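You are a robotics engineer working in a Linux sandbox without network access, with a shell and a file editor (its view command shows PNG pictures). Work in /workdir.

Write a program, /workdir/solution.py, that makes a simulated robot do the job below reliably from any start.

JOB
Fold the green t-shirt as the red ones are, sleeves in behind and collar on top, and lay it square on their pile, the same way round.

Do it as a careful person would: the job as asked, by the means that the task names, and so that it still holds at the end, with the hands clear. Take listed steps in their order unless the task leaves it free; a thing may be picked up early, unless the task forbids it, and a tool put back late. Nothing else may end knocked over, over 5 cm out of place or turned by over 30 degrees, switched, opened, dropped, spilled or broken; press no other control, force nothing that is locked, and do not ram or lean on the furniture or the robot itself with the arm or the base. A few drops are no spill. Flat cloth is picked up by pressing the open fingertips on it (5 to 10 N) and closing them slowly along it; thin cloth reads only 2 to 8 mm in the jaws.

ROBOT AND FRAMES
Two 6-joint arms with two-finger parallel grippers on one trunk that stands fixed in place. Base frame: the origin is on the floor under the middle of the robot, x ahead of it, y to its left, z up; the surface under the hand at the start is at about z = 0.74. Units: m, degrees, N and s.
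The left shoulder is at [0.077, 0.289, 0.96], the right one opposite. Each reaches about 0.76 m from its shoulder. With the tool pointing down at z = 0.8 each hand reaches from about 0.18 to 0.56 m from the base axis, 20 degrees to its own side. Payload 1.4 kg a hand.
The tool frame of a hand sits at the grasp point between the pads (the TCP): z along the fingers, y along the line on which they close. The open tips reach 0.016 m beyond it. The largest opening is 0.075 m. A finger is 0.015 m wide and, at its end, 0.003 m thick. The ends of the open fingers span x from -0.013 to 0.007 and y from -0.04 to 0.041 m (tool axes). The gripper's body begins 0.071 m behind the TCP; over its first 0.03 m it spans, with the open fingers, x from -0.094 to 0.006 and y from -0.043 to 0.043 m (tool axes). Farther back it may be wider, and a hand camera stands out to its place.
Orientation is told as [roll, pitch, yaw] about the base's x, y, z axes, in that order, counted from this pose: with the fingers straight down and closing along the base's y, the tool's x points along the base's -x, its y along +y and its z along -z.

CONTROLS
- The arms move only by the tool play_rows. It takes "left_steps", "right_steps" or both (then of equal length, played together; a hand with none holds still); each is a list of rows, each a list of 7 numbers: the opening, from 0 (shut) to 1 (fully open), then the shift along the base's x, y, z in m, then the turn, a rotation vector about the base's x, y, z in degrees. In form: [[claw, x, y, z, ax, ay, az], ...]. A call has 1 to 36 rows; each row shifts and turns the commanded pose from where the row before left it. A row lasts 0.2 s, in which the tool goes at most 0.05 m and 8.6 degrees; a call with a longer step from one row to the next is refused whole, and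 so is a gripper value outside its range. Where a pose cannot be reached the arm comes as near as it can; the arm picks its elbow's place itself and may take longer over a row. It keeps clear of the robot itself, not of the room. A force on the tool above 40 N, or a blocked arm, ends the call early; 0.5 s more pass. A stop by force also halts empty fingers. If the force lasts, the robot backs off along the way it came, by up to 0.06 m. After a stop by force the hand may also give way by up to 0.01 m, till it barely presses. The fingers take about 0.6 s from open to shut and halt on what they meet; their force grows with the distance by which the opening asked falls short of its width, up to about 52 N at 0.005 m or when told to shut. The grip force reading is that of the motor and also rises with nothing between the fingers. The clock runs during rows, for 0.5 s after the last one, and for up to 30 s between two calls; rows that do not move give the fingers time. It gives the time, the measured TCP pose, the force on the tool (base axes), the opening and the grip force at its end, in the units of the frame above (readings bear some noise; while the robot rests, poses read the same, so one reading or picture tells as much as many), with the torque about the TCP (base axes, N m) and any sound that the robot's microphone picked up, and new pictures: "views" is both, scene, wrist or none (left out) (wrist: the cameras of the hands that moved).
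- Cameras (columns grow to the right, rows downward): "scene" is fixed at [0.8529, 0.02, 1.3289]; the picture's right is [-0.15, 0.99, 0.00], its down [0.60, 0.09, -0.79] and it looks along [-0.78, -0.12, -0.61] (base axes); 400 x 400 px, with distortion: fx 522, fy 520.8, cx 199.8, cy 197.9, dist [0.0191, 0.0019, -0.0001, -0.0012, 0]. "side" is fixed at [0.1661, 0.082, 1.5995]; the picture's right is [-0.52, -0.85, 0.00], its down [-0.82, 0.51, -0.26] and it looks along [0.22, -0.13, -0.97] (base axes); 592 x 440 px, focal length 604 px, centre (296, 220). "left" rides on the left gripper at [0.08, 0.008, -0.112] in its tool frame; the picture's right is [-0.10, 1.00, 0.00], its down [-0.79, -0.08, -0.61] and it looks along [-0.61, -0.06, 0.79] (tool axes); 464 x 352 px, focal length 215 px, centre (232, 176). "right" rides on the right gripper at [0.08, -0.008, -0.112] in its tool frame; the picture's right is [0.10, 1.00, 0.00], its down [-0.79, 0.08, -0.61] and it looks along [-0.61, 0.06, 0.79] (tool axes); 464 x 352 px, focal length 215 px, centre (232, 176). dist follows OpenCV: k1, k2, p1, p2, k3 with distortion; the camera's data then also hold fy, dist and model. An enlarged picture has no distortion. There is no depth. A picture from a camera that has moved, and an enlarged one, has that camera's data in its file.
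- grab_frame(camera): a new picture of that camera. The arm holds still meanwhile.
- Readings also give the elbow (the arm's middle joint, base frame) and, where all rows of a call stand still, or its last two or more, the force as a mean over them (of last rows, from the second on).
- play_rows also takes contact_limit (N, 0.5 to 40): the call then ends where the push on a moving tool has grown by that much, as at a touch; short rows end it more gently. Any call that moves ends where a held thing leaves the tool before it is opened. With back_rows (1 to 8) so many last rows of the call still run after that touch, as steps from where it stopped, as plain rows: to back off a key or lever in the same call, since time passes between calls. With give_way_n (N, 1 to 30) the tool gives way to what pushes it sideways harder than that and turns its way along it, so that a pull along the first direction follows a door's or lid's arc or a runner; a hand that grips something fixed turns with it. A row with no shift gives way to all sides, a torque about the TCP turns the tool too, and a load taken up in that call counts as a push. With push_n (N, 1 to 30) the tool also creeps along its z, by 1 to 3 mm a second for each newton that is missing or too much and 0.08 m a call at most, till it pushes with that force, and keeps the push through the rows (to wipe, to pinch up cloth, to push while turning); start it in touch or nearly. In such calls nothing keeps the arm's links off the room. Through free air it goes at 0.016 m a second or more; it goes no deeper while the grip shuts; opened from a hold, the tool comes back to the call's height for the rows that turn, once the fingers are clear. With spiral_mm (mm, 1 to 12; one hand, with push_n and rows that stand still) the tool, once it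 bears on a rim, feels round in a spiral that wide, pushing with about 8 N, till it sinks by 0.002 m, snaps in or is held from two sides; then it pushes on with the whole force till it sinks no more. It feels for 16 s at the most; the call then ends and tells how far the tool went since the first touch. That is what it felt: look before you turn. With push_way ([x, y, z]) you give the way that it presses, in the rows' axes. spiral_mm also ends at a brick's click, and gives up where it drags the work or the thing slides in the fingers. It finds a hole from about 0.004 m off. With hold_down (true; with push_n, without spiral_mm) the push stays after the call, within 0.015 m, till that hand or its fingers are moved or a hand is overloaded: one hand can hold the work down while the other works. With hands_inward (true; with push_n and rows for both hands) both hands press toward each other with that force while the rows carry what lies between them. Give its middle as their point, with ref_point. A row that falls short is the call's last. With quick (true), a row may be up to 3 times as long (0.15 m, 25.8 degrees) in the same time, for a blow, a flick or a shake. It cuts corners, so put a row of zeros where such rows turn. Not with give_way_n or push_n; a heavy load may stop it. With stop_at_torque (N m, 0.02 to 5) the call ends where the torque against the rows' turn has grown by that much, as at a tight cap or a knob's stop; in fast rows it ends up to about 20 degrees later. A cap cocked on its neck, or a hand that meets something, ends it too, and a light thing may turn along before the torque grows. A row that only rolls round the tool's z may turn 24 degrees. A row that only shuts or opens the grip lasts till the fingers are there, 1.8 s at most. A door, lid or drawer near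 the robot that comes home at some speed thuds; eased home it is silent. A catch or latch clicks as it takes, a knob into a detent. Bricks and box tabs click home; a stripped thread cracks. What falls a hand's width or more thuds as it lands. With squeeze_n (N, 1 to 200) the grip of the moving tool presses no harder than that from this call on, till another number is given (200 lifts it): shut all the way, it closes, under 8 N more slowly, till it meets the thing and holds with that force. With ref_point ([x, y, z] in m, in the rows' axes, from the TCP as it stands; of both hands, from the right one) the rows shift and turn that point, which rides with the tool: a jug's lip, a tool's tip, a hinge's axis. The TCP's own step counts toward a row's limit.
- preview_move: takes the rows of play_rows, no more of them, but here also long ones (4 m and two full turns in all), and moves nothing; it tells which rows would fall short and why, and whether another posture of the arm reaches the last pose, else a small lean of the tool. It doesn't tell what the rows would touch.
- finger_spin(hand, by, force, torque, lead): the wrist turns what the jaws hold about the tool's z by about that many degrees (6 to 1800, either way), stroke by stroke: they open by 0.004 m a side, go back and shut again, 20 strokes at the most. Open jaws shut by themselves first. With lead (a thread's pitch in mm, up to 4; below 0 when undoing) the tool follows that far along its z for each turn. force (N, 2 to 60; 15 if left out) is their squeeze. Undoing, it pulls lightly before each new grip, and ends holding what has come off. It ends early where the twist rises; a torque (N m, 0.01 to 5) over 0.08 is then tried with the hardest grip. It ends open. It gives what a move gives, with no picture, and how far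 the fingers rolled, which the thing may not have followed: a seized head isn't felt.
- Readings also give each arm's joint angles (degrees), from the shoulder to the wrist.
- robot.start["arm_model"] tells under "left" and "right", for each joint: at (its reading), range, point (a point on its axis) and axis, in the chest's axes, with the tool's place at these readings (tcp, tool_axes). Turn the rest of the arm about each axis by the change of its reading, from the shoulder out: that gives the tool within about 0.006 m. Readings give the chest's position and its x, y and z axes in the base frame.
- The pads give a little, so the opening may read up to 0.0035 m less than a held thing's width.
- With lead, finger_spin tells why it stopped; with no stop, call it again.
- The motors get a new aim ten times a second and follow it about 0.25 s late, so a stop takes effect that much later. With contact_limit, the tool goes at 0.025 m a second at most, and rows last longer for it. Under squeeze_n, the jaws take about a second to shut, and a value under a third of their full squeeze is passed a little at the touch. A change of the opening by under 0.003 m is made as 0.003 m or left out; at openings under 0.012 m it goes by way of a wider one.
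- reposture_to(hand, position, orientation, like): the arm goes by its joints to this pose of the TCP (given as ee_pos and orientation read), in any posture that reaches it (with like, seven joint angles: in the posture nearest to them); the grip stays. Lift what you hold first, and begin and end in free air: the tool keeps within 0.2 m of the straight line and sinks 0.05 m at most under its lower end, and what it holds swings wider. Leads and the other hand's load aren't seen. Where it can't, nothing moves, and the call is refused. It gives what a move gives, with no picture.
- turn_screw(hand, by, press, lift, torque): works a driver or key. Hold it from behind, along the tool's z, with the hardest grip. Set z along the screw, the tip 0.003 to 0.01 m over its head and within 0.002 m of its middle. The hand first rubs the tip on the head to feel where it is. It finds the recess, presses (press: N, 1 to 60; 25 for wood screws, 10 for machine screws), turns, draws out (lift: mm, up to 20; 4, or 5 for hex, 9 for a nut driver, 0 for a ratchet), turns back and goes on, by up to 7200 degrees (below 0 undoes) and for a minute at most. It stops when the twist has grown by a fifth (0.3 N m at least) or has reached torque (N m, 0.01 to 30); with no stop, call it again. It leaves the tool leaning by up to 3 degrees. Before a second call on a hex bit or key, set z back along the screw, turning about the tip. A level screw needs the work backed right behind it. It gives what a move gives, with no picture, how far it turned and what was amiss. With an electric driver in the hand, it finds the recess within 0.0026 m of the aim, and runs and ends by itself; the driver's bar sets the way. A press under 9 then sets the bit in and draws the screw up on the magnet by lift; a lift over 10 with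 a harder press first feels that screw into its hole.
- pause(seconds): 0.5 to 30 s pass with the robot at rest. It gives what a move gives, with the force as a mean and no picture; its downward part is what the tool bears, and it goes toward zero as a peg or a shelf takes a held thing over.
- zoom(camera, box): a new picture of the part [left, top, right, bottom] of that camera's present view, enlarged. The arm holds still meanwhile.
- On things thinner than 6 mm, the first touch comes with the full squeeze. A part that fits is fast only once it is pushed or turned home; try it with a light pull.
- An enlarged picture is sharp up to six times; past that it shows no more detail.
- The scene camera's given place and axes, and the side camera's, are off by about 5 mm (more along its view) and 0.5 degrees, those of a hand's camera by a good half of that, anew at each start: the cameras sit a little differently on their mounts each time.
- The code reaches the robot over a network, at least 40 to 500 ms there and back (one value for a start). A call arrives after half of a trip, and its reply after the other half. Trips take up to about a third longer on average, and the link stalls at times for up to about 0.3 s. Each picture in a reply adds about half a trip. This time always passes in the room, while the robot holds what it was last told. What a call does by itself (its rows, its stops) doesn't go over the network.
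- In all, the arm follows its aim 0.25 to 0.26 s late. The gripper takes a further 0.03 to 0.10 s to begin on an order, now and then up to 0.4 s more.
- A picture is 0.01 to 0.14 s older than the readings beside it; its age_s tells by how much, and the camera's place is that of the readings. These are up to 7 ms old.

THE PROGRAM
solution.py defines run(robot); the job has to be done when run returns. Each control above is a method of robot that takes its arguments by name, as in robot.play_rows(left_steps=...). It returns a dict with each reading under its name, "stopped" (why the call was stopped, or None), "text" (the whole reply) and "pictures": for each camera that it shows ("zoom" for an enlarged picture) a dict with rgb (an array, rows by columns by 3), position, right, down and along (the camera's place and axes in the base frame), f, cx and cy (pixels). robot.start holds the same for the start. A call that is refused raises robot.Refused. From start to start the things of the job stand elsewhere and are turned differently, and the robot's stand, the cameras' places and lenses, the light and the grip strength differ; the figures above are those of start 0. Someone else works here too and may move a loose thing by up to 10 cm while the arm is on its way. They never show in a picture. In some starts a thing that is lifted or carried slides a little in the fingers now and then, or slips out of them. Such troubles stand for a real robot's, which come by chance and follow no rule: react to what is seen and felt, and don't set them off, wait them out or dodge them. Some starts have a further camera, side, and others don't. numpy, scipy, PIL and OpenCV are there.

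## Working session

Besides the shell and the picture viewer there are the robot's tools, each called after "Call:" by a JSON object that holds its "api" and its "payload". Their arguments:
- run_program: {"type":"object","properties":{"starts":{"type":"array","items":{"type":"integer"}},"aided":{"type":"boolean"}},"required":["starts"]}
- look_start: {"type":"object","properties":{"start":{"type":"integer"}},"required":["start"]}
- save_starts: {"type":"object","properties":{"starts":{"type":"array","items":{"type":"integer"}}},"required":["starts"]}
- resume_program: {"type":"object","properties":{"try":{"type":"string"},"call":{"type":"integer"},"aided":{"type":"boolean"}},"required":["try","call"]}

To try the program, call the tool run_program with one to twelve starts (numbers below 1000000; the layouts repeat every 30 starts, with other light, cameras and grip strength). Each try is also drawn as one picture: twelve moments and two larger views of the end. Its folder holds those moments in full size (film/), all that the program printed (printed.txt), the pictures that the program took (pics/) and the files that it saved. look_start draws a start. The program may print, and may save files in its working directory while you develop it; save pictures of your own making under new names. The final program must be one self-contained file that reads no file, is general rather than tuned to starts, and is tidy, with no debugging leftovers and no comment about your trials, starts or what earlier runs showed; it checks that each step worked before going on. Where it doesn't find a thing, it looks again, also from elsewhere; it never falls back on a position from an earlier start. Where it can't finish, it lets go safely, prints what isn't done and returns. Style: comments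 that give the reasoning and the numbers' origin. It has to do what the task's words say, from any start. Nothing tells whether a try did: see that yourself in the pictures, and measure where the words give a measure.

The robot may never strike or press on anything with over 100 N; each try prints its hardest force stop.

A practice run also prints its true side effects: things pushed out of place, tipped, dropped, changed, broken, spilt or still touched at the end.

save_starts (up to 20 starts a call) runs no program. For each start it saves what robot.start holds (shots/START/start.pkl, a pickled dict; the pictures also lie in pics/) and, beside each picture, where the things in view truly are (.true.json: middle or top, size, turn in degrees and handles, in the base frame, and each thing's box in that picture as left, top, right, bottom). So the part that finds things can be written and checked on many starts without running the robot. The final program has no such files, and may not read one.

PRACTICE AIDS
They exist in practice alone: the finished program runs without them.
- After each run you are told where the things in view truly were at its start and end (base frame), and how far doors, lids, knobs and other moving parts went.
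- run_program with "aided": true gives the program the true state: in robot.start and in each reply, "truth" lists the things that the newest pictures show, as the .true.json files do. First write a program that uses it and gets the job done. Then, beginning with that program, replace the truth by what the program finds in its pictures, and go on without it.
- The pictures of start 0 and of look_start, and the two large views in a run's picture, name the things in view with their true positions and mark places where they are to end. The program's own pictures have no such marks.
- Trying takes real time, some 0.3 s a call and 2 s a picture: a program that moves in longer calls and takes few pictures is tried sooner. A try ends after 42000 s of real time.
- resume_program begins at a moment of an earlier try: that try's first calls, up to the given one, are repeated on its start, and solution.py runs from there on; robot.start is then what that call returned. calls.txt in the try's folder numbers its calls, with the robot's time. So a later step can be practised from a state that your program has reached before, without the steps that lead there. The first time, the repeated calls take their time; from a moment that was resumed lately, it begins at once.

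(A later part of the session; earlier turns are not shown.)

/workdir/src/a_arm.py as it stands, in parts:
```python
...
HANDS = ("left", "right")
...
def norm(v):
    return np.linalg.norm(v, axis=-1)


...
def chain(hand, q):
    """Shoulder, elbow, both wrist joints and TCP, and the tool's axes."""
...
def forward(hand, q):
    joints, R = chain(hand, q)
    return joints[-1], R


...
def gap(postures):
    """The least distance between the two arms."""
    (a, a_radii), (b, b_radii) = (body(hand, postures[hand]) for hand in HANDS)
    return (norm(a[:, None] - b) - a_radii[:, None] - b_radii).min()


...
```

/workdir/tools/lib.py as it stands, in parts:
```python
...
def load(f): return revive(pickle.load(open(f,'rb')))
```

```bash
cd /workdir && cat tools/mock.py tools/lib.py tools/rows.py tools/tops.py; cat /tmp/t6.py /tmp/t7.py; ls runs | tail -15; ls runs/015_start21
```

```text
# kinematic stand-in for the robot: catches crashes, refused rows and unreachable poses. usage: mock.py room_id
import sys,os,shutil
src=open('/workdir/solution.py').read()
os.makedirs('/tmp/mock',exist_ok=True);shutil.rmtree('/tmp/mock');os.makedirs('/tmp/mock');os.chdir('/tmp/mock')
exec(compile(src,'/workdir/solution.py','exec'))
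Calibration.SAG=0;Calibration.fit=lambda s,v:([s.place(x) for x in v],1000)[1]
LAY={'0':((0.41,-0.431),0,(0.44,0.03)),'2':((0.51,-0.73),0,(0.47,-0.3)),'9':((0.36,-0.48),0,(0.33,-0.03)),'27':((0.46,-0.73),0,(0.48,-0.35)),
 '10':((0.126,-0.595),-45,(0.39,-0.32)),'16':((0.725,-0.08),45,(0.45,0.225)),'25':((0.80,-0.15),45,(0.54,0.12)),'20':((0.731,0.41),90,(0.32,0.36))}
class Mock:
    class Refused(Exception): pass
    def __init__(s,lay):
        c,yaw,heap=LAY[lay];s.pile=Box(c,yaw,(0.229,0.189));s.table=Box(s.pile.world([0.185,0.35]),yaw,(0.8,1.12))
        s.g=Grid((0.5,0),1.2,0.003);s.shape=np.array([[.1,0],[.05,.09],[-.04,.11],[-.12,.02],[-.08,-.07],[.04,-.12]])+heap
        s.cmd={h:forward(h,np.array([30,15,85,78,90,30.])) for h in HANDS};s.w={h:0.075 for h in HANDS};s.t=0;s.span=0.5;s.hold={h:0 for h in HANDS};s.paint();s.start=s.reply(HANDS)
    def paint(s):
        im=np.zeros(s.g.shape+(3,),np.uint8)+np.uint8([120,118,115]);im[s.g.fill(s.table.corners())>0]=(200,160,105)
        im[s.g.fill(s.pile.corners())>0]=(150,55,55);im[s.g.fill(Box(s.pile.world([-.04,0]),s.pile.yaw,(.09,.03)).corners())>0]=(220,220,215)
        im[s.g.fill(s.shape)>0]=(60,92,60)
        if getattr(s,'print_',None) is not None: im[s.g.fill(s.print_)>0]=(220,220,215)
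        s.im=im
    def actual(s,h):
        p,R=s.cmd[h];low=(p+R@TIP)[2]-0.01*math.hypot(R[0,2],R[1,2])
        if all(s.hold.values()):
            d=s.cmd[OTHER[h]][0]-p;over=norm(d)-s.span
            if over>0 and inverse(h,p+unit(d)*over/2,R) is not None: p=p+unit(d)*over/2
        return p+[0,0,max(0,TABLE-low)],R
    def pic(s,h):
        p,R=s.actual(h);k=SIDE[h]
        along=unit(R@[-0.61,-0.06*k,0.79]);right=unit(R@[-0.1*k,1,0]);right=unit(right-along*(right@along));down=np.cross(along,right)
        C=p+R@[0.08,0.008*k,-0.112];K=np.array([[215,0,231.5],[0,215,175.5],[0,0,1]]);x,y=s.g.corner-C[:2]
        A=np.array([[0,-s.g.step,x],[-s.g.step,0,y],[0,0,TABLE-C[2]]])
        rgb=cv2.warpPerspective(s.im,K@np.array([right,down,along])@A,(464,352))
        return dict(rgb=rgb,position=C,right=right,down=down,along=along,f=215,cx=232,cy=176)
    def reply(s,cams=()):
        r=dict(time=s.t,stopped=None,text='',pictures={h:s.pic(h) for h in cams})
        for h in HANDS:
            p,R=s.actual(h);q=inverse(h,p,R)
            r[h+'_ee_pos']=p;r[h+'_joint angles']=np.insert(q,2,0);r[h+'_gripper_width']=s.w[h];r[h+'_ft_force']=[0,0,0]
        return r
    def grab_frame(s,camera): return dict(pictures=s.reply([camera])['pictures'])
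    def reposture_to(s,hand,position,orientation,like):
        s.cmd[hand]=(np.array(position),Rotation.from_euler('xyz',orientation,degrees=True).as_matrix()@DOWN);s.t+=2;return s.reply()
    def preview_move(s,**kw): return dict(text='fine')
    def pause(s,seconds): s.t+=seconds;return s.reply()
    def play_rows(s,views='none',quick=False,**kw):
        st={h:np.array(kw[h+'_steps']) for h in HANDS if h+'_steps' in kw};n={len(v) for v in st.values()};assert len(n)==1;n=n.pop();assert 1<=n<=36
        for i in range(n):
            for h,v in st.items():
                r=v[i];m=3 if quick else 1;assert 0<=r[0]<=1 and norm(r[1:4])<=0.05*m and norm(r[4:])<=8.6*m,r
                p,R=s.cmd[h];s.cmd[h]=(p+r[1:4],Rotation.from_rotvec(r[4:],degrees=True).as_matrix()@R)
                q=inverse(h,*s.cmd[h])
                if q is None or (q<LOW-.01).any() or (q>HIGH+.01).any(): print('!! out of range',h,i,q,s.cmd[h][0])
                if r[0]>0.05: s.w[h]=r[0]*0.075;s.hold[h]=0
                elif s.w[h]>0.004: s.hold[h]=s.cmd[h][0][2]<0.84;s.w[h]=0.003*s.hold[h];s.span=max(0.3,norm(s.cmd['left'][0]-s.cmd['right'][0])+0.05)
                c,rad=body(h,inverse(h,*s.actual(h)))
                if (c[3:,2]-rad[3:]).min()<TABLE-0.005: print('!! low',h,(c[:,2]-rad).round(3))
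            g=gap({h:inverse(h,*s.actual(h)) for h in HANDS})
            if g<0.01: print('!! arms near',round(g,3),_N[0],i)
        s.t+=n*0.2+0.6
        return s.reply(list(st) if views!='none' else ())
M=Mock(sys.argv[1])
variant=lambda r:int(os.environ.get('V',0))
_tr=trace
def trace(tag,*a,**d):
    _tr(tag,*a)
    if tag=='pinched': mock_hook(M,a,d);M.paint()
def mock_hook(M,a,d):
    import inspect
    fr={f.function:f.frame for f in inspect.stack()};J=fr['pinch'].f_locals['self'];y=J.middle;M.print_=None
    def up(b): M.shape=b.world(FLAT);M.print_=Box(b.world(PRINT),0,(.05,.05)).corners()
    if 'spread' in fr:
        M.n=getattr(M,'n',0)+1
        if M.n%2: M.shape=np.array([[.5,0.08],[.46,.12],[.3,-.2],[.44,-.05]])+[0,y]
        else: b=Box((max(.27,J.front)+.28,y),176,(0,0));M.shape=b.world(np.c_[FLAT[:,0].clip(None,.3),FLAT[:,1]])
    elif 'lay_by_side' in fr: up(Box((J.side_lanes()[0].centre[0]+.175,y+0.18),-87,(0,0)))
    elif 'lay_by_hem' in fr: lane=J.hem_lanes()[0];up(Box(lane.world([-.012,0]),lane.yaw+float(os.environ.get('T',5)),(0,0)))
    elif 'turn_over' in fr: M.b=b=Box((max(0.362,M.table.corners()[:,0].min()+.11),y+0.2),-90,(0,0));M.shape=b.world(np.c_[FLAT[:,0],FLAT[:,1].clip(-0.088)])
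    elif 'fold_far_side' in fr: M.shape=M.b.world(np.c_[FLAT[:,0],FLAT[:,1].clip(-0.088,0.09)])
    elif 'fold_in_half' in fr: M.shape=Box(M.b.world([0.11,0]),0,(0.18,0.22)).corners()
    elif 'onto_pile' in fr: M.shape=M.pile.corners()
try: run(M)
finally:
    if len(sys.argv)>2: print(open('log.txt').read())
    print('time',M.t,'calls',_N[0],'cpu',time.process_time())
import os,glob,pickle,sys
os.environ['OPENBLAS_NUM_THREADS']='1'
for _f in sorted(glob.glob('/workdir/src/*.py')): exec(compile(open(_f).read(),_f,'exec'))
sys.path.insert(0,'/workdir/tools')
from sheet import sheet
np.set_printoptions(precision=3,suppress=True,linewidth=200)
def log(*a): print(*a)
def trace(*a,**k): pass
def revive(v):
        d={k:revive(x) for k,x in v.items()}
        if '__cls__' in d:
            c=globals().get(d.pop('__cls__'))
            if c is None: return d
            o=c.__new__(c);o.__dict__.update(d)
            if c is Grid: o.xy=o.to_xy(np.dstack(np.meshgrid(np.arange(o.shape[1]),np.arange(o.shape[0])))).astype(np.float32)
            return o
        return d
    if isinstance(v,list): return [revive(x) for x in v]
    return v
def load(f): return revive(pickle.load(open(f,'rb')))
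# usage: rows.py RUN width n start... : one row of top views per start
exec(open('/workdir/tools/tops.py').read().split("if __name__")[0])
ims=[];names=[];n=int(sys.argv[3])
for s in sys.argv[4:]:
    s,_,k=s.partition(':');k=int(k or 1)
    fs=sorted(glob.glob(f'/workdir/runs/{sys.argv[1]}_start{s}/tr_*_after_*.pkl')+glob.glob(f'/workdir/runs/{sys.argv[1]}_start{s}/tr_*_end.pkl'))[k:][:n]
    for f in fs:
        ims.append(draw(f,None,(0.27,0.29),0.002));names.append(f.split('start')[1].replace('tr_','').replace('after_','')[:-4])
    for _ in range(n-len(fs)): ims.append(np.zeros((270,290,3),np.uint8));names.append('')
sheet(ims,'/workdir/v/a.png',n,int(sys.argv[2]),names)
# usage: tops.py out cols width glob...  : top-view mosaics of trace files with outline and truth
exec(open('/workdir/tools/lib.py').read())
def mosaic(views,g,z=TABLE+0.003):
    acc=np.zeros(g.shape+(3,),np.float32);W=np.zeros(g.shape,np.float32)
    for v in views:
        w=v.sees(g,2.2,z)/((0.2+v.slant(g)**2)*(v.C[2]-z))**4
        wood=colours(v)[...,2]>0
        gain=np.float32([215,170,115])/np.median(v.rgb[wood],axis=0) if wood.sum()>500 else 1
        acc+=v.warp(v.rgb,g,z)*gain*w[...,None];W+=w
    return (acc/(W[...,None]+1e-9)).clip(0,255).astype(np.uint8)[...,::-1].copy()
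def draw(f,centre=None,half=(0.3,0.36),step=0.0018):
    d=load(f);views=d['views']
    o=d.get('outline')
    if centre is None: centre=(o.max(0)+o.min(0))/2 if o is not None and len(o) else (0.42,0)
    g=Grid(centre,half,step);im=mosaic(views,g,d.get('z',TABLE+0.003));P=lambda p:tuple(np.round(g.to_px(p)).astype(int).tolist())
    for x in np.arange(0,1,0.1):
        for y in np.arange(-1,1,0.1): cv2.circle(im,P([x,y]),2 if abs(y)<1e-6 and abs(x-.4)<1e-6 else 1,(60,60,60),-1)
    if o is not None and len(o): cv2.polylines(im,[np.round(g.to_px(o)).astype(np.int32)],True,(255,255,0),1)
    t=d.get('truth')
    if t:
        for k,p in enumerate(t['own_corners']): cv2.circle(im,P(p),4,(0,0,255) if k<2 else (255,0,0),2)
        cv2.circle(im,P(t['neck']),4,(255,0,255),2)
    for h,p in d.get('tips',{}).items():
        if p[2]<0.95: cv2.drawMarker(im,P(p),(0,255,255),0,10,2)
    for poly in d.get('lines',[]): cv2.polylines(im,[np.round(g.to_px(poly)).astype(np.int32)],False,(0,255,255),1)
    for p in d.get('marks',[]): cv2.drawMarker(im,P(p),(255,255,255),1,8,1)
    return im
if __name__=='__main__':
    fs=[f for a in sys.argv[4:] for f in sorted(glob.glob(a))]
    sheet([draw(f) for f in fs],sys.argv[1],int(sys.argv[2]),int(sys.argv[3]),[f.split('start')[1].replace('tr_','')[:-4] for f in fs])
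exec(open('/workdir/tools/off.py').read())
import time
def synth(px,py):
    J=Job.__new__(Job);J.rig=rig=Rig(Still());J.pile=Box((px,py),0,(.22,.18));J.table=Box((px+.185,py+.35),0,(.79,1.12))
    rig.walls=[(np.array([0,py-.21]),np.array([0,1.])),(np.array([px+.58,0]),np.array([-1.,0]))];J.lay_out();return J
OPT.update(lead=0.065)
if __name__=='__main__':
  for px,py in [(.36,-.68),(.36,-.63),(.36,-.48),(.41,-.73),(.41,-.68),(.41,-.43),(.46,-.73),(.46,-.58),(.51,-.73)]:
    J=synth(px,py);lane=J.hem_lanes()[0];out=f'{px} {py} mid {J.middle:.2f} E {lane.centre} psi {lane.yaw:.0f}'
    x=max(.27,J.front)+.27
    for T in (-8,0,8):
        c=[np.array([x,J.middle])+turned([0,s*.135],T) for s in (1,-1)]
        sp,ln=J.plan_lay({'left':Grip(c[0],-135),'right':Grip(c[1],135)},.275,J.hem_lanes())
        out+=f' hem:{"%.2f"%ln.run if sp else "NO"}'
    for T in (0,6,13):
        b=Box(lane.world([-.015,0]),lane.yaw,(0,0))
        hem=b.world([.011,-.141]);tip=hem+turned([.31,-.045],lane.yaw+T)
        sp,ln=J.plan_lay({'left':Grip(hem,lane.yaw+45),'right':Grip(tip,lane.yaw+110)},.325,J.side_lanes())
        out+=f' side{hem if T==0 else ""}:{"%.2f/%d"%(ln.run,sum(s.cost for s in sp.values())) if sp else "NO"}'
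    print(out)
exec(open('/tmp/t6.py').read().split("if __name__")[0])
J=synth(.41,-.43);rig=J.rig
for xc in (.35,.39):
 for y in (-.3,-.25,-.2,-.1,0,.1,.15,.2):
  o=f'x{xc} y{y:5.2f}'
  for role in (1,-1):
    best=None
    for yl,yr,tl,tr in itertools.product((-90,-60),(90,60),(0,20,35),(0,20,35)):
        ql=rig.solve('left',np.array([xc-role*.075,y,.75]),stance(yl,tl*way(yl)));qr=rig.solve('right',np.array([xc+role*.075,y,.75]),stance(yr,tr*way(yr)))
        if ql is None or qr is None: continue
        g=gap({'left':ql,'right':qr})
        if best is None or g>best[0]: best=(round(g,3),yl,yr,tl,tr)
        if (yl,yr,tl,tr)==(-90,90,35,35): o+=f' [V {g:.3f}]'
    o+=f' {"Lnear" if role>0 else "Lfar"}:{best}'
  print(o.replace('np.float64',''))
013_start8
013_start9
014_start2
015_start0
015_start1
015_start15
015_start2
015_start21
015_start3
015_start4
015_start5
015_start6
015_start7
015_start8
015_start9
calls.txt
film
film.png
log.txt
pics
printed.txt
s_113_foldmid_scene.jpg
s_114_foldmid_side.jpg
s_116_fold_scene.jpg
s_117_fold_side.jpg
s_126_foldmid_scene.jpg
s_127_foldmid_side.jpg
s_129_fold_scene.jpg
s_130_fold_side.jpg
s_141_carry_scene.jpg
s_142_carry_side.jpg
s_143_carry_left.jpg
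solution.py
tr_046_room.pkl
tr_053_after_start.pkl
tr_055_hover.pkl
tr_062_trail.pkl
tr_064_hover.pkl
tr_075_after_spread.pkl
tr_078_hover.pkl
tr_086_after_hem.pkl
tr_089_hover.pkl
tr_097_after_side.pkl
tr_100_hover.pkl
tr_108_after_over.pkl
tr_111_hover.pkl
tr_122_after_strip.pkl
tr_124_hover.pkl
tr_135_after_half.pkl
tr_137_pile.pkl
tr_139_hover.pkl
tr_149_end.pkl
```

View /workdir/start0/pics/000_scene.png

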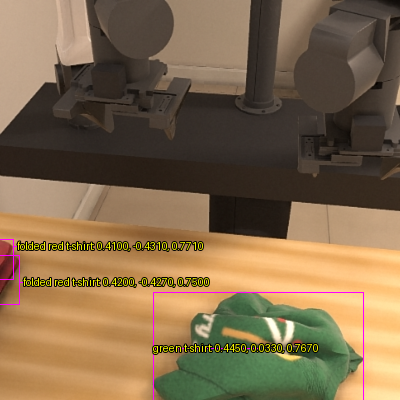

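```bash
cd /workdir && cat tools/sheet.py tools/off.py; python3 tools/tops.py v/a.png 3 420 'runs/015_start21/tr_108*' 'runs/015_start21/tr_122*' 'runs/015_start21/tr_135*' && python3 tools/sheet.py v/b.png 3 440 runs/015_start21/s_114* runs/015_start21/s_117* runs/015_start21/s_127* runs/015_start21/s_130* runs/015_start21/s_142* runs/015_start21/s_143*; sed -n '/^108 /,$p' runs/015_start21/log.txt | cut -c1-260
```

```text
import sys,cv2,numpy as np
def sheet(files,out,cols,w,labels=None):
    ims=[]
    for i,f in enumerate(files):
        im=cv2.imread(f) if isinstance(f,str) else f
        h=int(round(im.shape[0]*w/im.shape[1]))
        im=cv2.resize(im,(w,h),interpolation=cv2.INTER_AREA if w<im.shape[1] else cv2.INTER_CUBIC)
        if labels is not None:
            cv2.putText(im,str(labels[i]),(3,14),0,0.45,(0,0,0),3);cv2.putText(im,str(labels[i]),(3,14),0,0.45,(255,255,255),1)
        ims.append(im)
    H=max(i.shape[0] for i in ims)
    rows=(len(ims)+cols-1)//cols
    S=np.zeros((rows*H,cols*w,3),np.uint8)
    for i,im in enumerate(ims):
        S[(i//cols)*H:(i//cols)*H+im.shape[0],(i%cols)*w:(i%cols+1)*w]=im
    cv2.imwrite(out,S)
if __name__=='__main__':
    out,cols,w=sys.argv[1],int(sys.argv[2]),int(sys.argv[3])
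    fs=sys.argv[4:]
    sheet(fs,out,cols,w,[ '/'.join(f.split('/')[-3::2]) if len(f.split('/'))>2 else f for f in fs])
# offline Job from a run folder (no robot): job(folder), job.load_top(trace)
exec(open('/workdir/tools/tops.py').read().split("if __name__")[0])
class Still:
    def __init__(s):
        s.start={'pictures':{h:{'position':np.zeros(3)} for h in HANDS}}
        for h in HANDS: s.start[h+'_joint angles']=np.insert(PARKED,2,0);s.start[h+'_gripper_width']=0
def job(folder):
    d=load(glob.glob(folder+'/tr_*_room.pkl')[0])
    J=Job.__new__(Job);J.rig=rig=Rig(Still());rig.calibration.x=d['x'];rig.shift={h:rig.calibration.shift(h) for h in HANDS}
    J.table,J.pile=d['table'],d['pile']
    for k in range(4):
        normal = way(J.table.yaw + 90 * k);point = J.table.centre - normal * J.table.size[k % 2] / 2
        if min((SHOULDER[hand][:2] - point) @ normal for hand in HANDS) > 0.2: rig.walls.append((point, normal))
    J.grid=Grid((0.45, 0), (0.42, 0.75), 0.003);J.room_views=d['views'];J.lay_out()
    return J
def load_top(J,f):
    d=load(f);J.top=TopView(d['views'],J.grid,d.get('z',TABLE+0.003));return J.top
108 [0.0|2117] grab_frame
   # after_over 2 0.1074
   # lie 0.9 -89 0.107
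   # near fold -0.082 -0.087 rough 0.0014 print 0.0
109 [139.0|2123] play_rows l11:[0.485 0.18  0.835] F[8.2, -4.4, -0.6] w0.03 r11:[ 0.569 -0.126  0.84 ] F[-0.8, -0.9, 0.5] w0.03
110 [0.0|2123] grab_frame
111 [0.0|2124] grab_frame
   # hover {'left': (array([ 0.004, -0.   ]), np.float64(0.03304076756599672)), 'right': (array([ 0.004, -0.   ]), np.float64(0.029027164736402877))} {'left': array([-0.002, -0.001, -0.   ]), 'right': array([ 0.   ,  0.002, -0.003])}
112 [142.9|2186] play_rows l15:[0.486 0.178 0.756] F[1.4, -0.6, 9.8] w0.002 r15:[ 0.575 -0.123  0.757] F[1.8, 0.9, 8.7] w0.0033
   T {'own_corners': [[0.342, 0.202, 0.758], [0.494, 0.197, 0.742], [0.591, -0.131, 0.742], [0.419, -0.131, 0.757]], 'neck': [0.348, -0.22, 0.742], 'lies_open': 0.71, 'top_z': 0.766}
   # pinched {'left': (array([0.488, 0.176, 0.742]), array([0.489, 0.177]), -89, 0.0, 0.002), 'right': (array([ 0.585, -0.121,  0.743]), array([ 0.585, -0.122]), -8, 17.0, 0.0033)}
113 [145.2|2241] play_rows l8:[0.455 0.181 0.788] F[2.4, -1.1, -0.3] w0.002 r8:[ 0.449 -0.126  0.868] F[10.4, 3.1, 0.9] w0.0033
   T {'own_corners': [[0.34, 0.202, 0.758], [0.474, 0.197, 0.757], [0.46, -0.134, 0.846], [0.419, -0.131, 0.757]], 'neck': [0.347, -0.22, 0.742], 'lies_open': 0.56, 'top_z': 0.859}
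114 [0.0|2243] grab_frame
   T {'own_corners': [[0.34, 0.202, 0.758], [0.474, 0.197, 0.758], [0.46, -0.134, 0.846], [0.419, -0.131, 0.757]], 'neck': [0.347, -0.22, 0.742], 'lies_open': 0.56, 'top_z': 0.858}
115 [0.0|2246] grab_frame
   T {'own_corners': [[0.34, 0.202, 0.758], [0.474, 0.197, 0.757], [0.46, -0.134, 0.846], [0.419, -0.131, 0.757]], 'neck': [0.347, -0.22, 0.742], 'lies_open': 0.56, 'top_z': 0.858}
116 [147.6|2292] play_rows l8:[0.418 0.183 0.762] F[-0.3, 0.8, 1.1] w0.002 r8:[ 0.324 -0.122  0.767] F[-0.1, 0.5, 1.6] w0.0033
   T {'own_corners': [[0.34, 0.202, 0.758], [0.444, 0.195, 0.754], [0.34, -0.131, 0.753], [0.408, -0.125, 0.76]], 'neck': [0.347, -0.22, 0.742], 'lies_open': 0.48, 'top_z': 0.772}
   # folded {'left': (array([0.425, 0.181, 0.749]), array([0.423, 0.181]), 0.002), 'right': (array([ 0.334, -0.122,  0.757]), array([ 0.325, -0.125]), 0.0033)}
117 [0.0|2294] grab_frame
118 [0.0|2300] grab_frame
   T {'own_corners': [[0.34, 0.202, 0.758], [0.444, 0.195, 0.754], [0.339, -0.131, 0.752], [0.408, -0.125, 0.76]], 'neck': [0.347, -0.22, 0.742], 'lies_open': 0.48, 'top_z': 0.772}
119 [149.8|2346] play_rows l7:[0.391 0.185 0.871] F[2.3, -0.9, -1.6] w0.03 r7:[ 0.288 -0.127  0.871] F[-0.8, -1.0, -3.1] w0.0304
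   T {'own_corners': [[0.339, 0.201, 0.757], [0.41, 0.199, 0.763], [0.311, -0.139, 0.771], [0.41, -0.125, 0.757]], 'neck': [0.347, -0.22, 0.742], 'lies_open': 0.47, 'top_z': 0.777}
120 [152.7|2353] play_rows l11:[0.433 0.214 1.227] F[-1.4, 0.3, -2.5] w0.03 r11:[ 0.366 -0.072  1.19 ] F[-1.8, 0.0, -3.5] w0.0304
121 [0.0|2354] grab_frame
122 [0.0|2355] grab_frame
   # after_strip 2 0.0696
   # box [ 0.35  -0.013] -91.6 [0.417 0.161] out 0.009 in 0.008
123 [155.3|2360] play_rows l9:[0.245 0.454 1.038] F[1.8, 1.0, -0.7] w0.03 r9:[ 0.339 -0.208  0.84 ] F[-2.8, -1.2, 2.2] w0.0373
124 [0.0|2360] grab_frame
   # hover {'right': (array([-0.   , -0.002]), np.float64(0.02688782666478473))} {'right': array([ 0.   ,  0.002, -0.003])}
125 [159.1|2410] play_rows r15:[ 0.34  -0.208  0.756] F[0.4, 1.0, 7.8] w0.0023
   T {'own_corners': [[0.338, 0.2, 0.757], [0.411, 0.199, 0.764], [0.309, -0.139, 0.772], [0.409, -0.129, 0.756]], 'neck': [0.342, -0.215, 0.746], 'lies_open': 0.47, 'top_z': 0.779}
   # pinched {'right': (array([ 0.346, -0.202,  0.742]), array([ 0.345, -0.203]), 88, 0.0, 0.0023)}
126 [162.0|2471] play_rows r11:[ 0.344 -0.022  0.919] F[-6.9, -9.0, -3.1] w0.0023
   T {'own_corners': [[0.339, 0.2, 0.758], [0.413, 0.198, 0.763], [0.307, 0.056, 0.782], [0.391, -0.029, 0.826]], 'neck': [0.345, -0.028, 0.907], 'lies_open': 0.32, 'top_z': 0.912}
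127 [0.0|2473] grab_frame
   T {'own_corners': [[0.339, 0.2, 0.758], [0.413, 0.198, 0.763], [0.305, 0.053, 0.782], [0.391, -0.029, 0.826]], 'neck': [0.345, -0.028, 0.907], 'lies_open': 0.33, 'top_z': 0.912}
128 [0.0|2475] grab_frame
   T {'own_corners': [[0.339, 0.2, 0.758], [0.413, 0.198, 0.763], [0.307, 0.056, 0.782], [0.391, -0.03, 0.826]], 'neck': [0.345, -0.028, 0.907], 'lies_open': 0.33, 'top_z': 0.912}
129 [164.8|2533] play_rows r10:[0.346 0.16  0.779] F[-1.5, -4.1, 1.1] w0.0023
   T {'own_corners': [[0.34, 0.199, 0.757], [0.408, 0.197, 0.764], [0.309, 0.085, 0.747], [0.408, 0.112, 0.766]], 'neck': [0.353, 0.152, 0.767], 'lies_open': 0.25, 'top_z': 0.81}
   # folded {'right': (array([0.355, 0.166, 0.766]), array([0.355, 0.171]), 0.0023)}
130 [0.0|2535] grab_frame
   T {'own_corners': [[0.34, 0.199, 0.757], [0.408, 0.197, 0.764], [0.309, 0.085, 0.747], [0.408, 0.112, 0.766]], 'neck': [0.353, 0.152, 0.767], 'lies_open': 0.25, 'top_z': 0.81}
131 [0.0|2539] grab_frame
132 [167.1|2581] play_rows r7:[0.347 0.189 0.881] F[1.2, 0.4, -1.0] w0.0373
   T {'own_corners': [[0.336, 0.2, 0.753], [0.406, 0.198, 0.763], [0.308, 0.084, 0.748], [0.409, 0.113, 0.765]], 'neck': [0.352, 0.159, 0.769], 'lies_open': 0.26, 'top_z': 0.811}
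133 [168.9|2585] play_rows l6:[0.374 0.31  1.225] F[-0.8, -0.2, -2.5] w0.03 r6:[0.315 0.073 1.194] F[0.3, 4.0, 2.9] w0.0304
134 [0.0|2586] grab_frame
135 [0.0|2587] grab_frame
   # after_half 2 0.0348
   # box [0.353 0.099] -89.4 [0.195 0.174] out 0.007 in 0.021
136 [171.0|2590] play_rows r6:[ 0.367 -0.309  1.19 ] F[3.1, 2.7, 6.1] w0.0304
137 [0.0|2591] grab_frame
   # pile {'centre': array([ 0.411, -0.43 ]), 'yaw': 2.385948419570923, 'size': array([0.207, 0.18 ])}
138 [173.1|2595] play_rows l7:[0.245 0.454 1.037] F[-0.1, -0.3, 0.0] w0.03 r7:[0.348 0.02  0.842] F[-6.4, -4.5, -0.5] w0.0452
139 [0.0|2596] grab_frame
   # hover {'right': (array([ 0.014, -0.002]), np.float64(0.08170836571247608))} {'right': array([ 0.001,  0.005, -0.002])}
140 [176.8|2687] play_rows r15:[0.365 0.026 0.766] F[-0.5, -0.1, 9.5] w0.0083
   T {'own_corners': [[0.336, 0.197, 0.753], [0.406, 0.195, 0.763], [0.309, 0.08, 0.748], [0.407, 0.106, 0.765]], 'neck': [0.355, 0.152, 0.771], 'lies_open': 0.25, 'top_z': 0.805}
   # pinched {'right': (array([0.369, 0.028, 0.751]), array([0.367, 0.024]), 1, 0.0, 0.0083)}
141 [179.4|2771] play_rows r10:[0.344 0.181 1.015] F[7.1, 10.6, 4.2] w0.0076
   T {'own_corners': [[0.372, 0.244, 0.784], [0.403, 0.218, 0.813], [0.325, 0.2, 0.894], [0.41, 0.225, 0.94]], 'neck': [0.389, 0.252, 0.888], 'lies_open': 0.11, 'top_z': 1.029}
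142 [0.0|2774] grab_frame
   T {'own_corners': [[0.373, 0.238, 0.783], [0.405, 0.216, 0.813], [0.325, 0.199, 0.894], [0.411, 0.222, 0.939]], 'neck': [0.39, 0.248, 0.886], 'lies_open': 0.11, 'top_z': 1.029}
143 [0.0|2778] grab_frame
   T {'own_corners': [[0.377, 0.229, 0.782], [0.405, 0.202, 0.811], [0.325, 0.196, 0.894], [0.411, 0.218, 0.938]], 'neck': [0.392, 0.243, 0.885], 'lies_open': 0.11, 'top_z': 1.029}
144 [0.0|2784] grab_frame
   T {'own_corners': [[0.378, 0.224, 0.781], [0.4, 0.186, 0.809], [0.325, 0.193, 0.894], [0.411, 0.217, 0.938]], 'neck': [0.391, 0.241, 0.884], 'lies_open': 0.11, 'top_z': 1.029}
145 [184.1|2988] play_rows r19:[ 0.512 -0.425  1.02 ] F[-11.8, 4.1, -6.7] w0.0046
   T {'own_corners': [[0.527, -0.399, 0.774], [0.532, -0.46, 0.81], [0.508, -0.388, 0.905], [0.545, -0.478, 0.933]], 'neck': [0.564, -0.447, 0.884], 'lies_open': 0.1, 'top_z': 1.035}
146 [187.1|3093] play_rows r12:[ 0.334 -0.431  0.815] F[0.2, 0.6, 3.9] w0.0046
   T {'own_corners': [[0.524, -0.384, 0.785], [0.507, -0.45, 0.809], [0.408, -0.373, 0.796], [0.416, -0.483, 0.81]], 'neck': [0.459, -0.441, 0.827], 'lies_open': 0.18, 'top_z': 0.855}
   # carried [ 0.338 -0.435  0.801] [ 0.335 -0.433] 0.0046
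147 [189.1|3143] play_rows r7:[ 0.311 -0.432  0.918] F[0.3, 0.9, -3.2] w0.0446
   T {'own_corners': [[0.523, -0.383, 0.782], [0.51, -0.451, 0.805], [0.41, -0.372, 0.793], [0.421, -0.486, 0.808]], 'neck': [0.464, -0.442, 0.826], 'lies_open': 0.19, 'top_z': 0.85}
148 [190.7|3146] play_rows r5:[ 0.411 -0.454  1.189] F[-3.5, 6.1, -8.7] w0.0297
149 [0.0|3146] grab_frame
   # end 1 0.0253
   # box [ 0.421 -0.433] -2.4 [0.193 0.129] out 0.013 in 0.035
   # end (array([ 0.01 , -0.003]), np.float64(-4.761926254045136), array([0.193, 0.129]))
```

View /workdir/v/a.png

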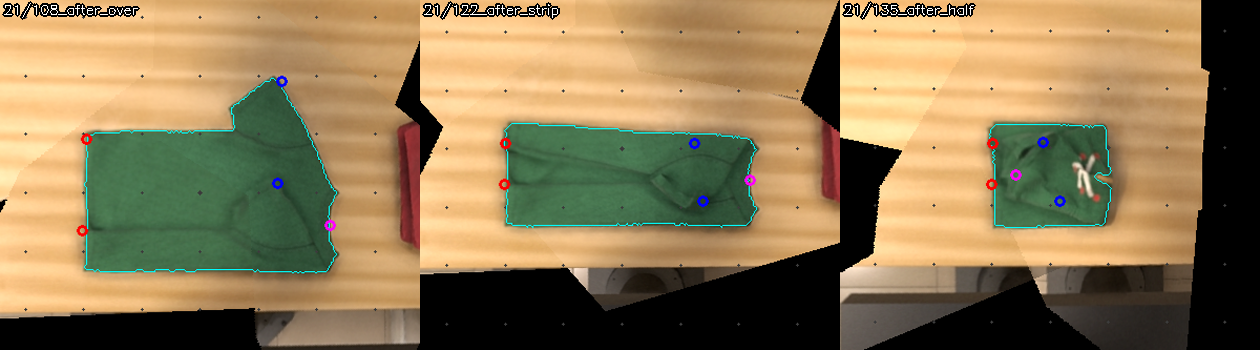

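View /workdir/v/b.png

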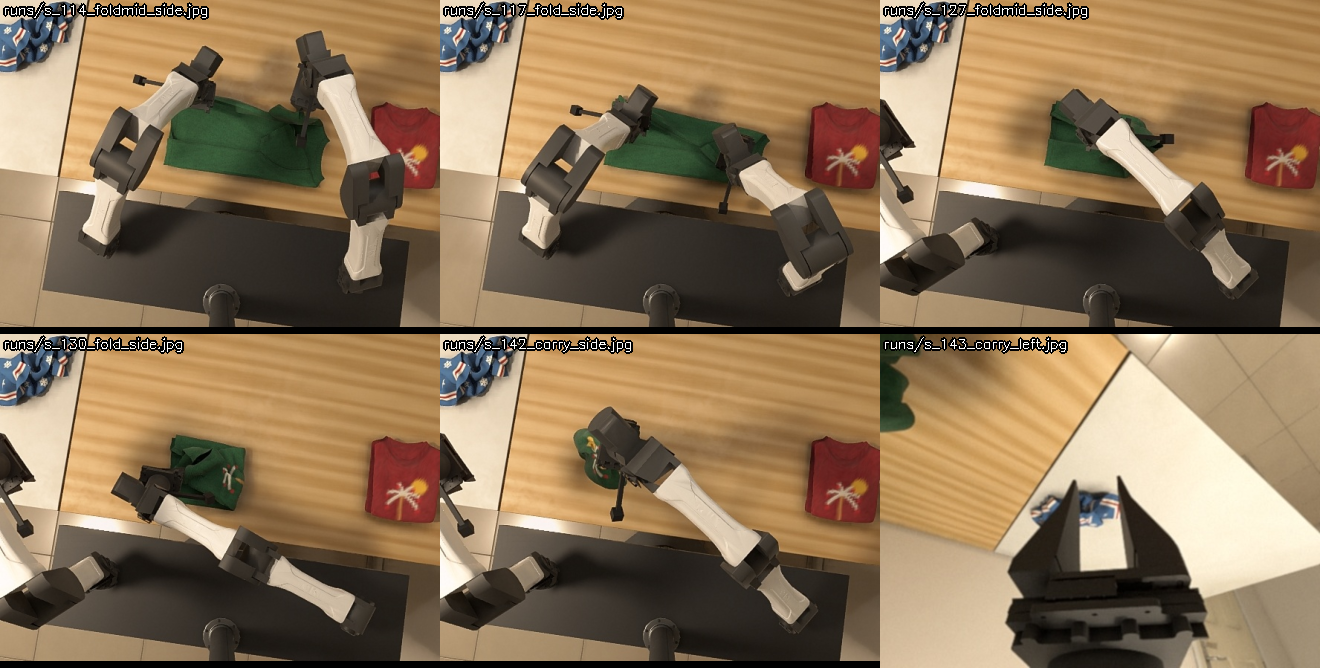

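```bash
cd /workdir && cat exp/e7.py; ls runs/011*; ls data; python3 - <<'E'
import pickle,glob,collections,re
for f in glob.glob('runs/011*/*.pkl'):
    d=pickle.load(open(f,'rb'));print(f,type(d),len(d))
    try:
        c=collections.Counter(re.sub(r'[-\d.]+','#',str(x[-1]))[:330] for x in d)
        for k,v in c.most_common(8): print(v,k)
    except Exception as e: print(e)
    break
E
```

```text
@guarded
def run(robot):
    V=variant(robot);rng=np.random.default_rng(V);rig=Rig(robot);rig.calibration.SAG=0
    raw=robot._r
    rig.move({h:[np.array([-10,10,90,75,90,0.])] for h in HANDS},0.45)
    out=[]
    def ok(q): return q is not None and (q>LOW+3).all() and (q<HIGH-3).all() and q[2]>20
    def Q(h,p,R):
        q=inverse(h,p-R@TIP,R)
        return q if ok(q) else None
    def lead(h,q): return [rig.aim[h]+(q-rig.aim[h])*k for k in (0.25,0.5,0.75)]
    while len(out)<450:
        if len(out)%5<2:
            h=HANDS[rng.integers(2)];y=SIDE[h]*rng.uniform(-0.15,0.6);z=rng.choice([0.74,0.75,rng.uniform(0.74,1.05)])
            p=np.array([0.22,y,z]);yaw=heading(p-SHOULDER[h])+rng.uniform(-110,110);tilt=rng.choice([0,0,rng.uniform(-25,40)])
            R=leaning(h,p,yaw,tilt);qs=[]
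            for x in np.arange(0.36,0.09,-0.009):
                q=Q(h,np.array([x,y,z]),R)
                if q is None: break
                qs.append(q)
            if len(qs)<16: continue
            P={h:lead(h,qs[0])+qs}
        else:
            c=np.array([rng.uniform(0.3,0.6),rng.uniform(-0.2,0.2)]);a=rng.uniform(-10,190);P={}
            z0=rng.choice([0.74,0.78,rng.uniform(0.74,1.1)])
            for h in HANDS:
                d=way(a)*SIDE[h];z=z0+rng.choice([0,0,rng.uniform(0,0.1)]);p=at(c+0.1*d,z)
                R=leaning(h,p,heading(p-SHOULDER[h])+rng.uniform(-105,105),rng.choice([0,0,rng.uniform(0,40)]))
                P[h]=[Q(h,at(c+s*d,z),R) for s in np.arange(0.17,0.02,-0.005)]
            if any(q is None for h in HANDS for q in P[h]): continue
            P={h:lead(h,P[h][0])+P[h] for h in HANDS}
        g=float(rng.choice([0,0.6,1]))
        try:
            r=raw.preview_move(**{h+'_steps':rig.rows(h,P[h],[g]*len(P[h])) for h in P})
        except Exception as e:
            out.append((P,g,'ERR '+str(e)));continue
        out.append((P,g,r['text']))
    pickle.dump(dict(out=out,aim=rig.aim),open('prev.pkl','wb'))
runs/011_start0:
calls.txt
film
film.png
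log.txt
pics
prev.pkl
printed.txt
solution.py

runs/011_start1:
calls.txt
film
film.png
log.txt
pics
prev.pkl
printed.txt
solution.py

runs/011_start21:
calls.txt
film
film.png
log.txt
pics
prev.pkl
printed.txt
solution.py

runs/011_start3:
calls.txt
film
film.png
log.txt
pics
prev.pkl
printed.txt
solution.py
body.pkl
bodyx.npy
room_0.pkl
room_10.pkl
room_100.pkl
room_112.pkl
room_115.pkl
room_129.pkl
room_15.pkl
room_16.pkl
room_2.pkl
room_20.pkl
room_21.pkl
room_25.pkl
room_27.pkl
room_9.pkl
runs/011_start3/prev.pkl <class 'dict'> 2
1 t
1 m
```

```bash
cd /workdir && cat > /tmp/t8.py <<'E'
exec(open('/workdir/tools/lib.py').read())
import collections
out=[x for f in glob.glob('runs/011*/prev.pkl') for x in pickle.load(open(f,'rb'))['out'] if len(x[0])==2]
print(len(out))
c=collections.Counter(re.sub(r'[-\d.]+','#',x[2])[:400] for x in out)
for k,v in c.most_common(4): print(v,k)
print([x[2] for x in out if 'row' in x[2]][3][:1200])
E
python3 /tmp/t8.py
```

```text
1080
557 every row is in reach
164 left hand would fall short: row # (row #: the arm would meet the other arm; short by # m and # degrees; another posture of the arm reaches the last pose)
54 right hand would fall short: row # (row #: the arm would meet the other arm; short by # m and # degrees; another posture of the arm reaches the last pose)
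14 left hand would fall short: row #, #, #, #, #, #, #, #, #, #, #, #, #, #, #, #, #, #, #, #, #, #, #, #, #, #, #, #, #, #, # (row #: the arm would meet the robot's body; short by # m and # degrees; another posture of the arm reaches the last pose)
every row is in reach
```

```bash
cd /workdir && cat > /tmp/t8.py <<'E'
exec(open('/workdir/tools/lib.py').read())
out=[x for f in glob.glob('runs/011*/prev.pkl') for x in pickle.load(open(f,'rb'))['out'] if len(x[0])==2]
S=[]
for P,g,t in out:
    if 'body' in t or t.startswith('ERR'): continue
    m=[int(k) for k in re.findall(r'row (\d+): the arm would meet the other arm',t)]
    if 'fall short' in t and not m: continue
    n=len(P['left'])
    if m:
        k=min(m)-1
        if k<4: continue
        S.append(({h:P[h][k] for h in HANDS},1,g));S.append(({h:P[h][k-1] for h in HANDS},0,g))
    else: S.append(({h:P[h][-1] for h in HANDS},0,g))
pickle.dump(S,open('data/armarm.pkl','wb'))
G=np.array([gap(q) for q,_,_ in S]);y=np.array([s[1] for s in S])
print(len(S),y.sum())
print('refused',np.percentile(G[y==1],[5,25,50,75,95,100]));print('ok',np.percentile(G[y==0],[0,5,25,50,75]))
rows=[x[2] for x in out if re.search(r'row \d+, \d+',x[2]) and 'other arm' in x[2]];print(len(rows),rows[:2])
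print([x[2] for x in out if 'other arm' in x[2]][:3])
E
python3 /tmp/t8.py
```

```text
997 220
refused [-0.049 -0.037 -0.026 -0.013  0.014  0.04 ]
ok [-0.099 -0.078 -0.059 -0.045 -0.029]
60 ["left hand would fall short: row 25 (row 25: the arm would meet the other arm; short by 0.004 m and 0.0 degrees; another posture of the arm reaches the last pose)\nright hand would fall short: row 4, 5, 6, 7, 8, 9, 10, 11, 12, 13, 14, 15, 16, 17, 18, 19 (row 4: the arm would meet the robot's body; short by 0.059 m and 15.0 degrees; another posture of the arm reaches the last pose)", "left hand would fall short: row 30 (row 30: the arm would meet the other arm; short by 0.003 m and 0.0 degrees; another posture of the arm reaches the last pose)\nright hand would fall short: row 4, 5 (row 4: the arm would meet the robot's body; short by 0.013 m and 2.0 degrees; another posture of the arm reaches the last pose)"]
['right hand would fall short: row 22 (row 22: the arm would meet the other arm; short by 0.005 m and 0.0 degrees; another posture of the arm reaches the last pose)', 'left hand would fall short: row 24 (row 24: the arm would meet the other arm; short by 0.003 m and 0.0 degrees; another posture of the arm reaches the last pose)', 'left hand would fall short: row 25 (row 25: the arm would meet the other arm; short by 0.005 m and 0.0 degrees; another posture of the arm reaches the last pose)']
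```

```bash
cd /workdir && cat > /tmp/t9.py <<'E'
exec(open('/workdir/tools/lib.py').read())
S=pickle.load(open('data/armarm.pkl','rb'));y=np.array([s[1] for s in S])
def pts(h,q):
    (sh,el,wr,ce,tcp),R=chain(h,q)
    fl=ce+R@[0,0,0.1663]
    return {'up':np.linspace(sh,el,12),'fore':np.linspace(el,wr,12),'wr':np.linspace(wr,ce,6),'tool':np.linspace(ce,tcp,12)}
D={}
for q,_,_ in S:
    a,b=pts('left',q['left']),pts('right',q['right'])
    for i in a:
        for j in b: D.setdefault((i,j),[]).append(norm(a[i][:,None]-b[j]).min())
D={k:np.array(v) for k,v in D.items()}
for k,v in D.items(): print(k,'ok min',np.percentile(v[y==0],[0,1,5]),'ref',np.percentile(v[y==1],[0,5,25,50,75]))
E
python3 /tmp/t9.py; python3 - <<'E'
import numpy as np
b=np.load('/workdir/data/bodyx.npy');print(b.shape,b)
E
```

```text
('up', 'up') ok min [0.268 0.28  0.303] ref [0.327 0.353 0.368 0.383 0.401]
('up', 'fore') ok min [0.123 0.181 0.213] ref [0.124 0.236 0.292 0.333 0.356]
('up', 'wr') ok min [0.123 0.181 0.215] ref [0.124 0.236 0.293 0.345 0.37 ]
('up', 'tool') ok min [0.156 0.206 0.244] ref [0.158 0.266 0.318 0.368 0.4  ]
('fore', 'up') ok min [0.157 0.193 0.213] ref [0.202 0.255 0.306 0.337 0.357]
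('fore', 'fore') ok min [0.001 0.009 0.019] ref [0.064 0.119 0.135 0.15  0.168]
('fore', 'wr') ok min [0.001 0.011 0.025] ref [0.064 0.118 0.133 0.142 0.161]
('fore', 'tool') ok min [0.011 0.036 0.072] ref [0.104 0.126 0.145 0.155 0.176]
('wr', 'up') ok min [0.157 0.194 0.216] ref [0.202 0.254 0.308 0.347 0.374]
('wr', 'fore') ok min [0.001 0.013 0.023] ref [0.094 0.119 0.136 0.148 0.164]
('wr', 'wr') ok min [0.001 0.014 0.025] ref [0.1   0.118 0.127 0.134 0.145]
('wr', 'tool') ok min [0.001 0.014 0.029] ref [0.092 0.114 0.127 0.134 0.145]
('tool', 'up') ok min [0.198 0.217 0.252] ref [0.203 0.284 0.33  0.376 0.401]
('tool', 'fore') ok min [0.022 0.031 0.069] ref [0.106 0.134 0.15  0.162 0.184]
('tool', 'wr') ok min [0.001 0.013 0.027] ref [0.092 0.118 0.126 0.134 0.148]
('tool', 'tool') ok min [0.001 0.005 0.013] ref [0.04  0.062 0.098 0.125 0.136]
(57,) [ 4.32652510e-02  1.22739235e-21  2.07191109e-02  2.88025351e-02
 -6.38994224e-02  1.04000354e-21 -1.05487364e-02  1.84583186e-02
 -1.22983380e-01 -1.70554939e-21  4.79543962e-04  2.60084115e-02
 -1.72908727e-01  2.07710167e-21 -1.65976413e-02  6.73206108e-02
  5.42486949e-03  4.42060593e-21  3.14496972e-02  1.46241627e-02
 -5.80785938e-03 -1.88168174e-21  1.08753759e-01  2.71472110e-02
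  5.18691810e-03  3.27301174e-21  2.89604115e-02  1.72106041e-02
  1.72811107e-02  4.29414779e-02 -5.99795040e-02  1.91589657e-02
 -1.00299359e-01  6.01500329e-02 -9.46350649e-02  2.39201620e-02
 -5.61865487e-02 -2.23748802e-21 -1.35682539e-01  1.24725115e-02
  9.44105455e-03  4.57000902e-02 -1.37652427e-01  1.03412071e-02
  8.76125399e-02 -1.33241833e-21 -1.29087658e-01  2.58974349e-02
 -3.43309935e-02  4.37164614e-02 -9.24077634e-02  1.32719561e-02
  2.29829715e-01  9.04486804e-01  9.18872753e-01 -8.25631892e-03
  4.93722007e-01]
```

```bash
cd /workdir && cat > /tmp/t9.py <<'E'
exec(open('/workdir/tools/lib.py').read())
import collections
for f in glob.glob('runs/011*/prev.pkl'):
    out=[x for x in pickle.load(open(f,'rb'))['out'] if len(x[0])==2]
    print(f,''.join('.' if 'every row' in t else 'A' if 'other arm' in t else 'b' for P,g,t in out)[:150])
out=[x for f in glob.glob('runs/011*/prev.pkl') for x in pickle.load(open(f,'rb'))['out'] if len(x[0])==2]
for P,g,t in out[:40]:
    if 'body' in t: continue
    G=[gap({h:P[h][k] for h in HANDS}) for k in range(len(P['left']))]
    m=[int(k) for k in re.findall(r'row (\d+): the arm would meet the other arm',t)]
    a,b=(forward(h,P[h][-1])[0] for h in HANDS)
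    print(m,g,len(G),np.array(G)[[3,10,15,20,25,30,-1]],(a-b).round(2),t[:40])
E
python3 /tmp/t9.py
```

```text
runs/011_start3/prev.pkl .b..bb.Ab.....A.b.A...A...A.b.bbA.A.....b.....b.AbAA.b.b...bbA.AbA.AA.b.bAb.AbAA.A.bA.AA.A.Ab.A.b..bA...A..A..bbb....bAA.Ab...b.AA..AAbAA..bbb..bA.A..
runs/011_start21/prev.pkl b..A..Ab.AA..Abb...A.b.AAAA...b...AA.bAAb..AAA.A.Ab.AAAb.AAb.bAAA..bA..b..b.AA.bAAbbA..AA..Ab..A..A.Ab.bbAA..bb..AAA...Ab..Ab........AA..bbbA..Ab.bb.A
runs/011_start1/prev.pkl .b..A....AA..b..b.A.AbAb.A.b.A.bA.bA.bAAA....A..bAb.bAb....b..bA..b.b...AA.b.A..b.A.....bAb.AA....A..A.....bb..bA.b.AA..AbA.Abb...b...A.bb.b...bbAb.A.
runs/011_start0/prev.pkl .bb...b...b..AAb.bA..A...AbbbAb...bAA...A.A.....bA.A...A......A.bAb.b...b.A..bAA......AAA..AAAAb......bbA.b.......b.bAbAbbA........b..b..bA....Abb.AA.
[] 1.0 34 [ 0.194  0.133  0.094  0.048  0.003 -0.032 -0.034] [ 0.01  0.05 -0.08] every row is in reach
[] 0.6 34 [ 0.142  0.085  0.04  -0.006 -0.028 -0.027 -0.056] [ 0.01  0.04 -0.  ] every row is in reach
[] 0.0 34 [ 0.174  0.118  0.071  0.027 -0.01  -0.025 -0.053] [0.   0.04 0.  ] every row is in reach
[] 1.0 34 [ 0.132  0.063  0.013 -0.033 -0.036 -0.058 -0.082] [0.03 0.04 0.02] every row is in reach
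[22] 0.0 34 [ 0.07   0.032 -0.008 -0.049 -0.045 -0.056 -0.06 ] [ 0.04  0.   -0.  ] right hand would fall short: row 22 (row
[] 0.0 34 [ 0.113  0.046  0.001 -0.034 -0.043 -0.072 -0.065] [0.   0.04 0.01] every row is in reach
[] 0.6 34 [ 0.125  0.07   0.022 -0.024 -0.025 -0.05  -0.042] [ 0.02  0.04 -0.  ] every row is in reach
[] 0.0 34 [ 0.152  0.088  0.039 -0.009 -0.038 -0.05  -0.071] [-0.02  0.04 -0.  ] every row is in reach
[] 0.6 34 [ 0.131  0.072  0.04   0.028  0.017 -0.005 -0.017] [ 0.    0.05 -0.09] every row is in reach
[] 0.6 34 [ 0.151  0.081  0.031 -0.018 -0.036 -0.066 -0.053] [-0.01  0.04  0.  ] every row is in reach
[24] 0.6 34 [ 0.115  0.05   0.009 -0.01  -0.051 -0.04  -0.032] [-0.01  0.04  0.03] left hand would fall short: row 24 (row 
[] 0.6 34 [ 0.134  0.07   0.03   0.006 -0.009 -0.019 -0.046] [-0.01  0.04  0.08] every row is in reach
[] 0.0 34 [ 0.211  0.144  0.098  0.056  0.022 -0.024 -0.038] [-0.02  0.04  0.06] every row is in reach
[25] 1.0 34 [ 0.128  0.06   0.013 -0.022 -0.04  -0.048 -0.065] [0.03 0.03 0.03] left hand would fall short: row 25 (row 
[] 1.0 34 [ 0.183  0.115  0.069  0.02  -0.025 -0.046 -0.058] [0.03 0.04 0.  ] every row is in reach
[] 1.0 34 [ 0.172  0.106  0.062  0.026 -0.011 -0.045 -0.043] [-0.01  0.04 -0.  ] every row is in reach
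[] 1.0 34 [ 0.122  0.068  0.025 -0.005 -0.002 -0.044 -0.035] [ 0.02  0.03 -0.  ] every row is in reach
[18] 0.6 34 [ 0.128  0.058  0.008 -0.042 -0.039 -0.062 -0.064] [-0.01  0.04 -0.  ] right hand would fall short: row 18 (row
[] 0.0 34 [ 0.104  0.054  0.028  0.005 -0.019 -0.034 -0.028] [ 0.04 -0.   -0.07] every row is in reach
[] 0.0 34 [ 0.175  0.106  0.057  0.009 -0.028 -0.05  -0.072] [-0.01  0.04 -0.  ] every row is in reach
[] 0.0 34 [ 0.135  0.065  0.016 -0.032 -0.043 -0.055 -0.081] [ 0.03  0.03 -0.  ] every row is in reach
[24] 0.0 34 [ 0.15   0.081  0.032 -0.013 -0.029 -0.062 -0.055] [ 0.02  0.03 -0.02] right hand would fall short: row 24 (row
[] 1.0 34 [ 0.166  0.105  0.058  0.014 -0.026 -0.045 -0.061] [-0.01  0.05  0.06] every row is in reach
[] 0.0 34 [ 0.122  0.053  0.004 -0.038 -0.049 -0.051 -0.065] [ 0.    0.05 -0.  ] every row is in reach
[] 0.0 34 [ 0.206  0.139  0.089  0.04  -0.009 -0.036 -0.043] [0.01 0.05 0.  ] every row is in reach
[29] 0.6 34 [ 0.202  0.132  0.082  0.032 -0.018 -0.048 -0.053] [ 0.02  0.03 -0.  ] left hand would fall short: row 29 (row 
[] 1.0 34 [ 0.156  0.087  0.039 -0.006 -0.027 -0.028 -0.042] [ 0.01  0.03 -0.  ] every row is in reach
[] 0.6 34 [ 0.12   0.063  0.024 -0.019 -0.041 -0.05  -0.06 ] [0.03 0.03 0.06] every row is in reach
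[] 1.0 34 [ 0.123  0.064  0.014 -0.034 -0.063 -0.038 -0.056] [-0.02  0.03 -0.06] every row is in reach
[] 0.0 34 [ 0.119  0.049 -0.001 -0.049 -0.047 -0.061 -0.073] [-0.02  0.04  0.  ] every row is in reach
[] 0.6 34 [ 0.17   0.118  0.073  0.027 -0.011 -0.049 -0.048] [-0.04  0.02 -0.  ] every row is in reach
```

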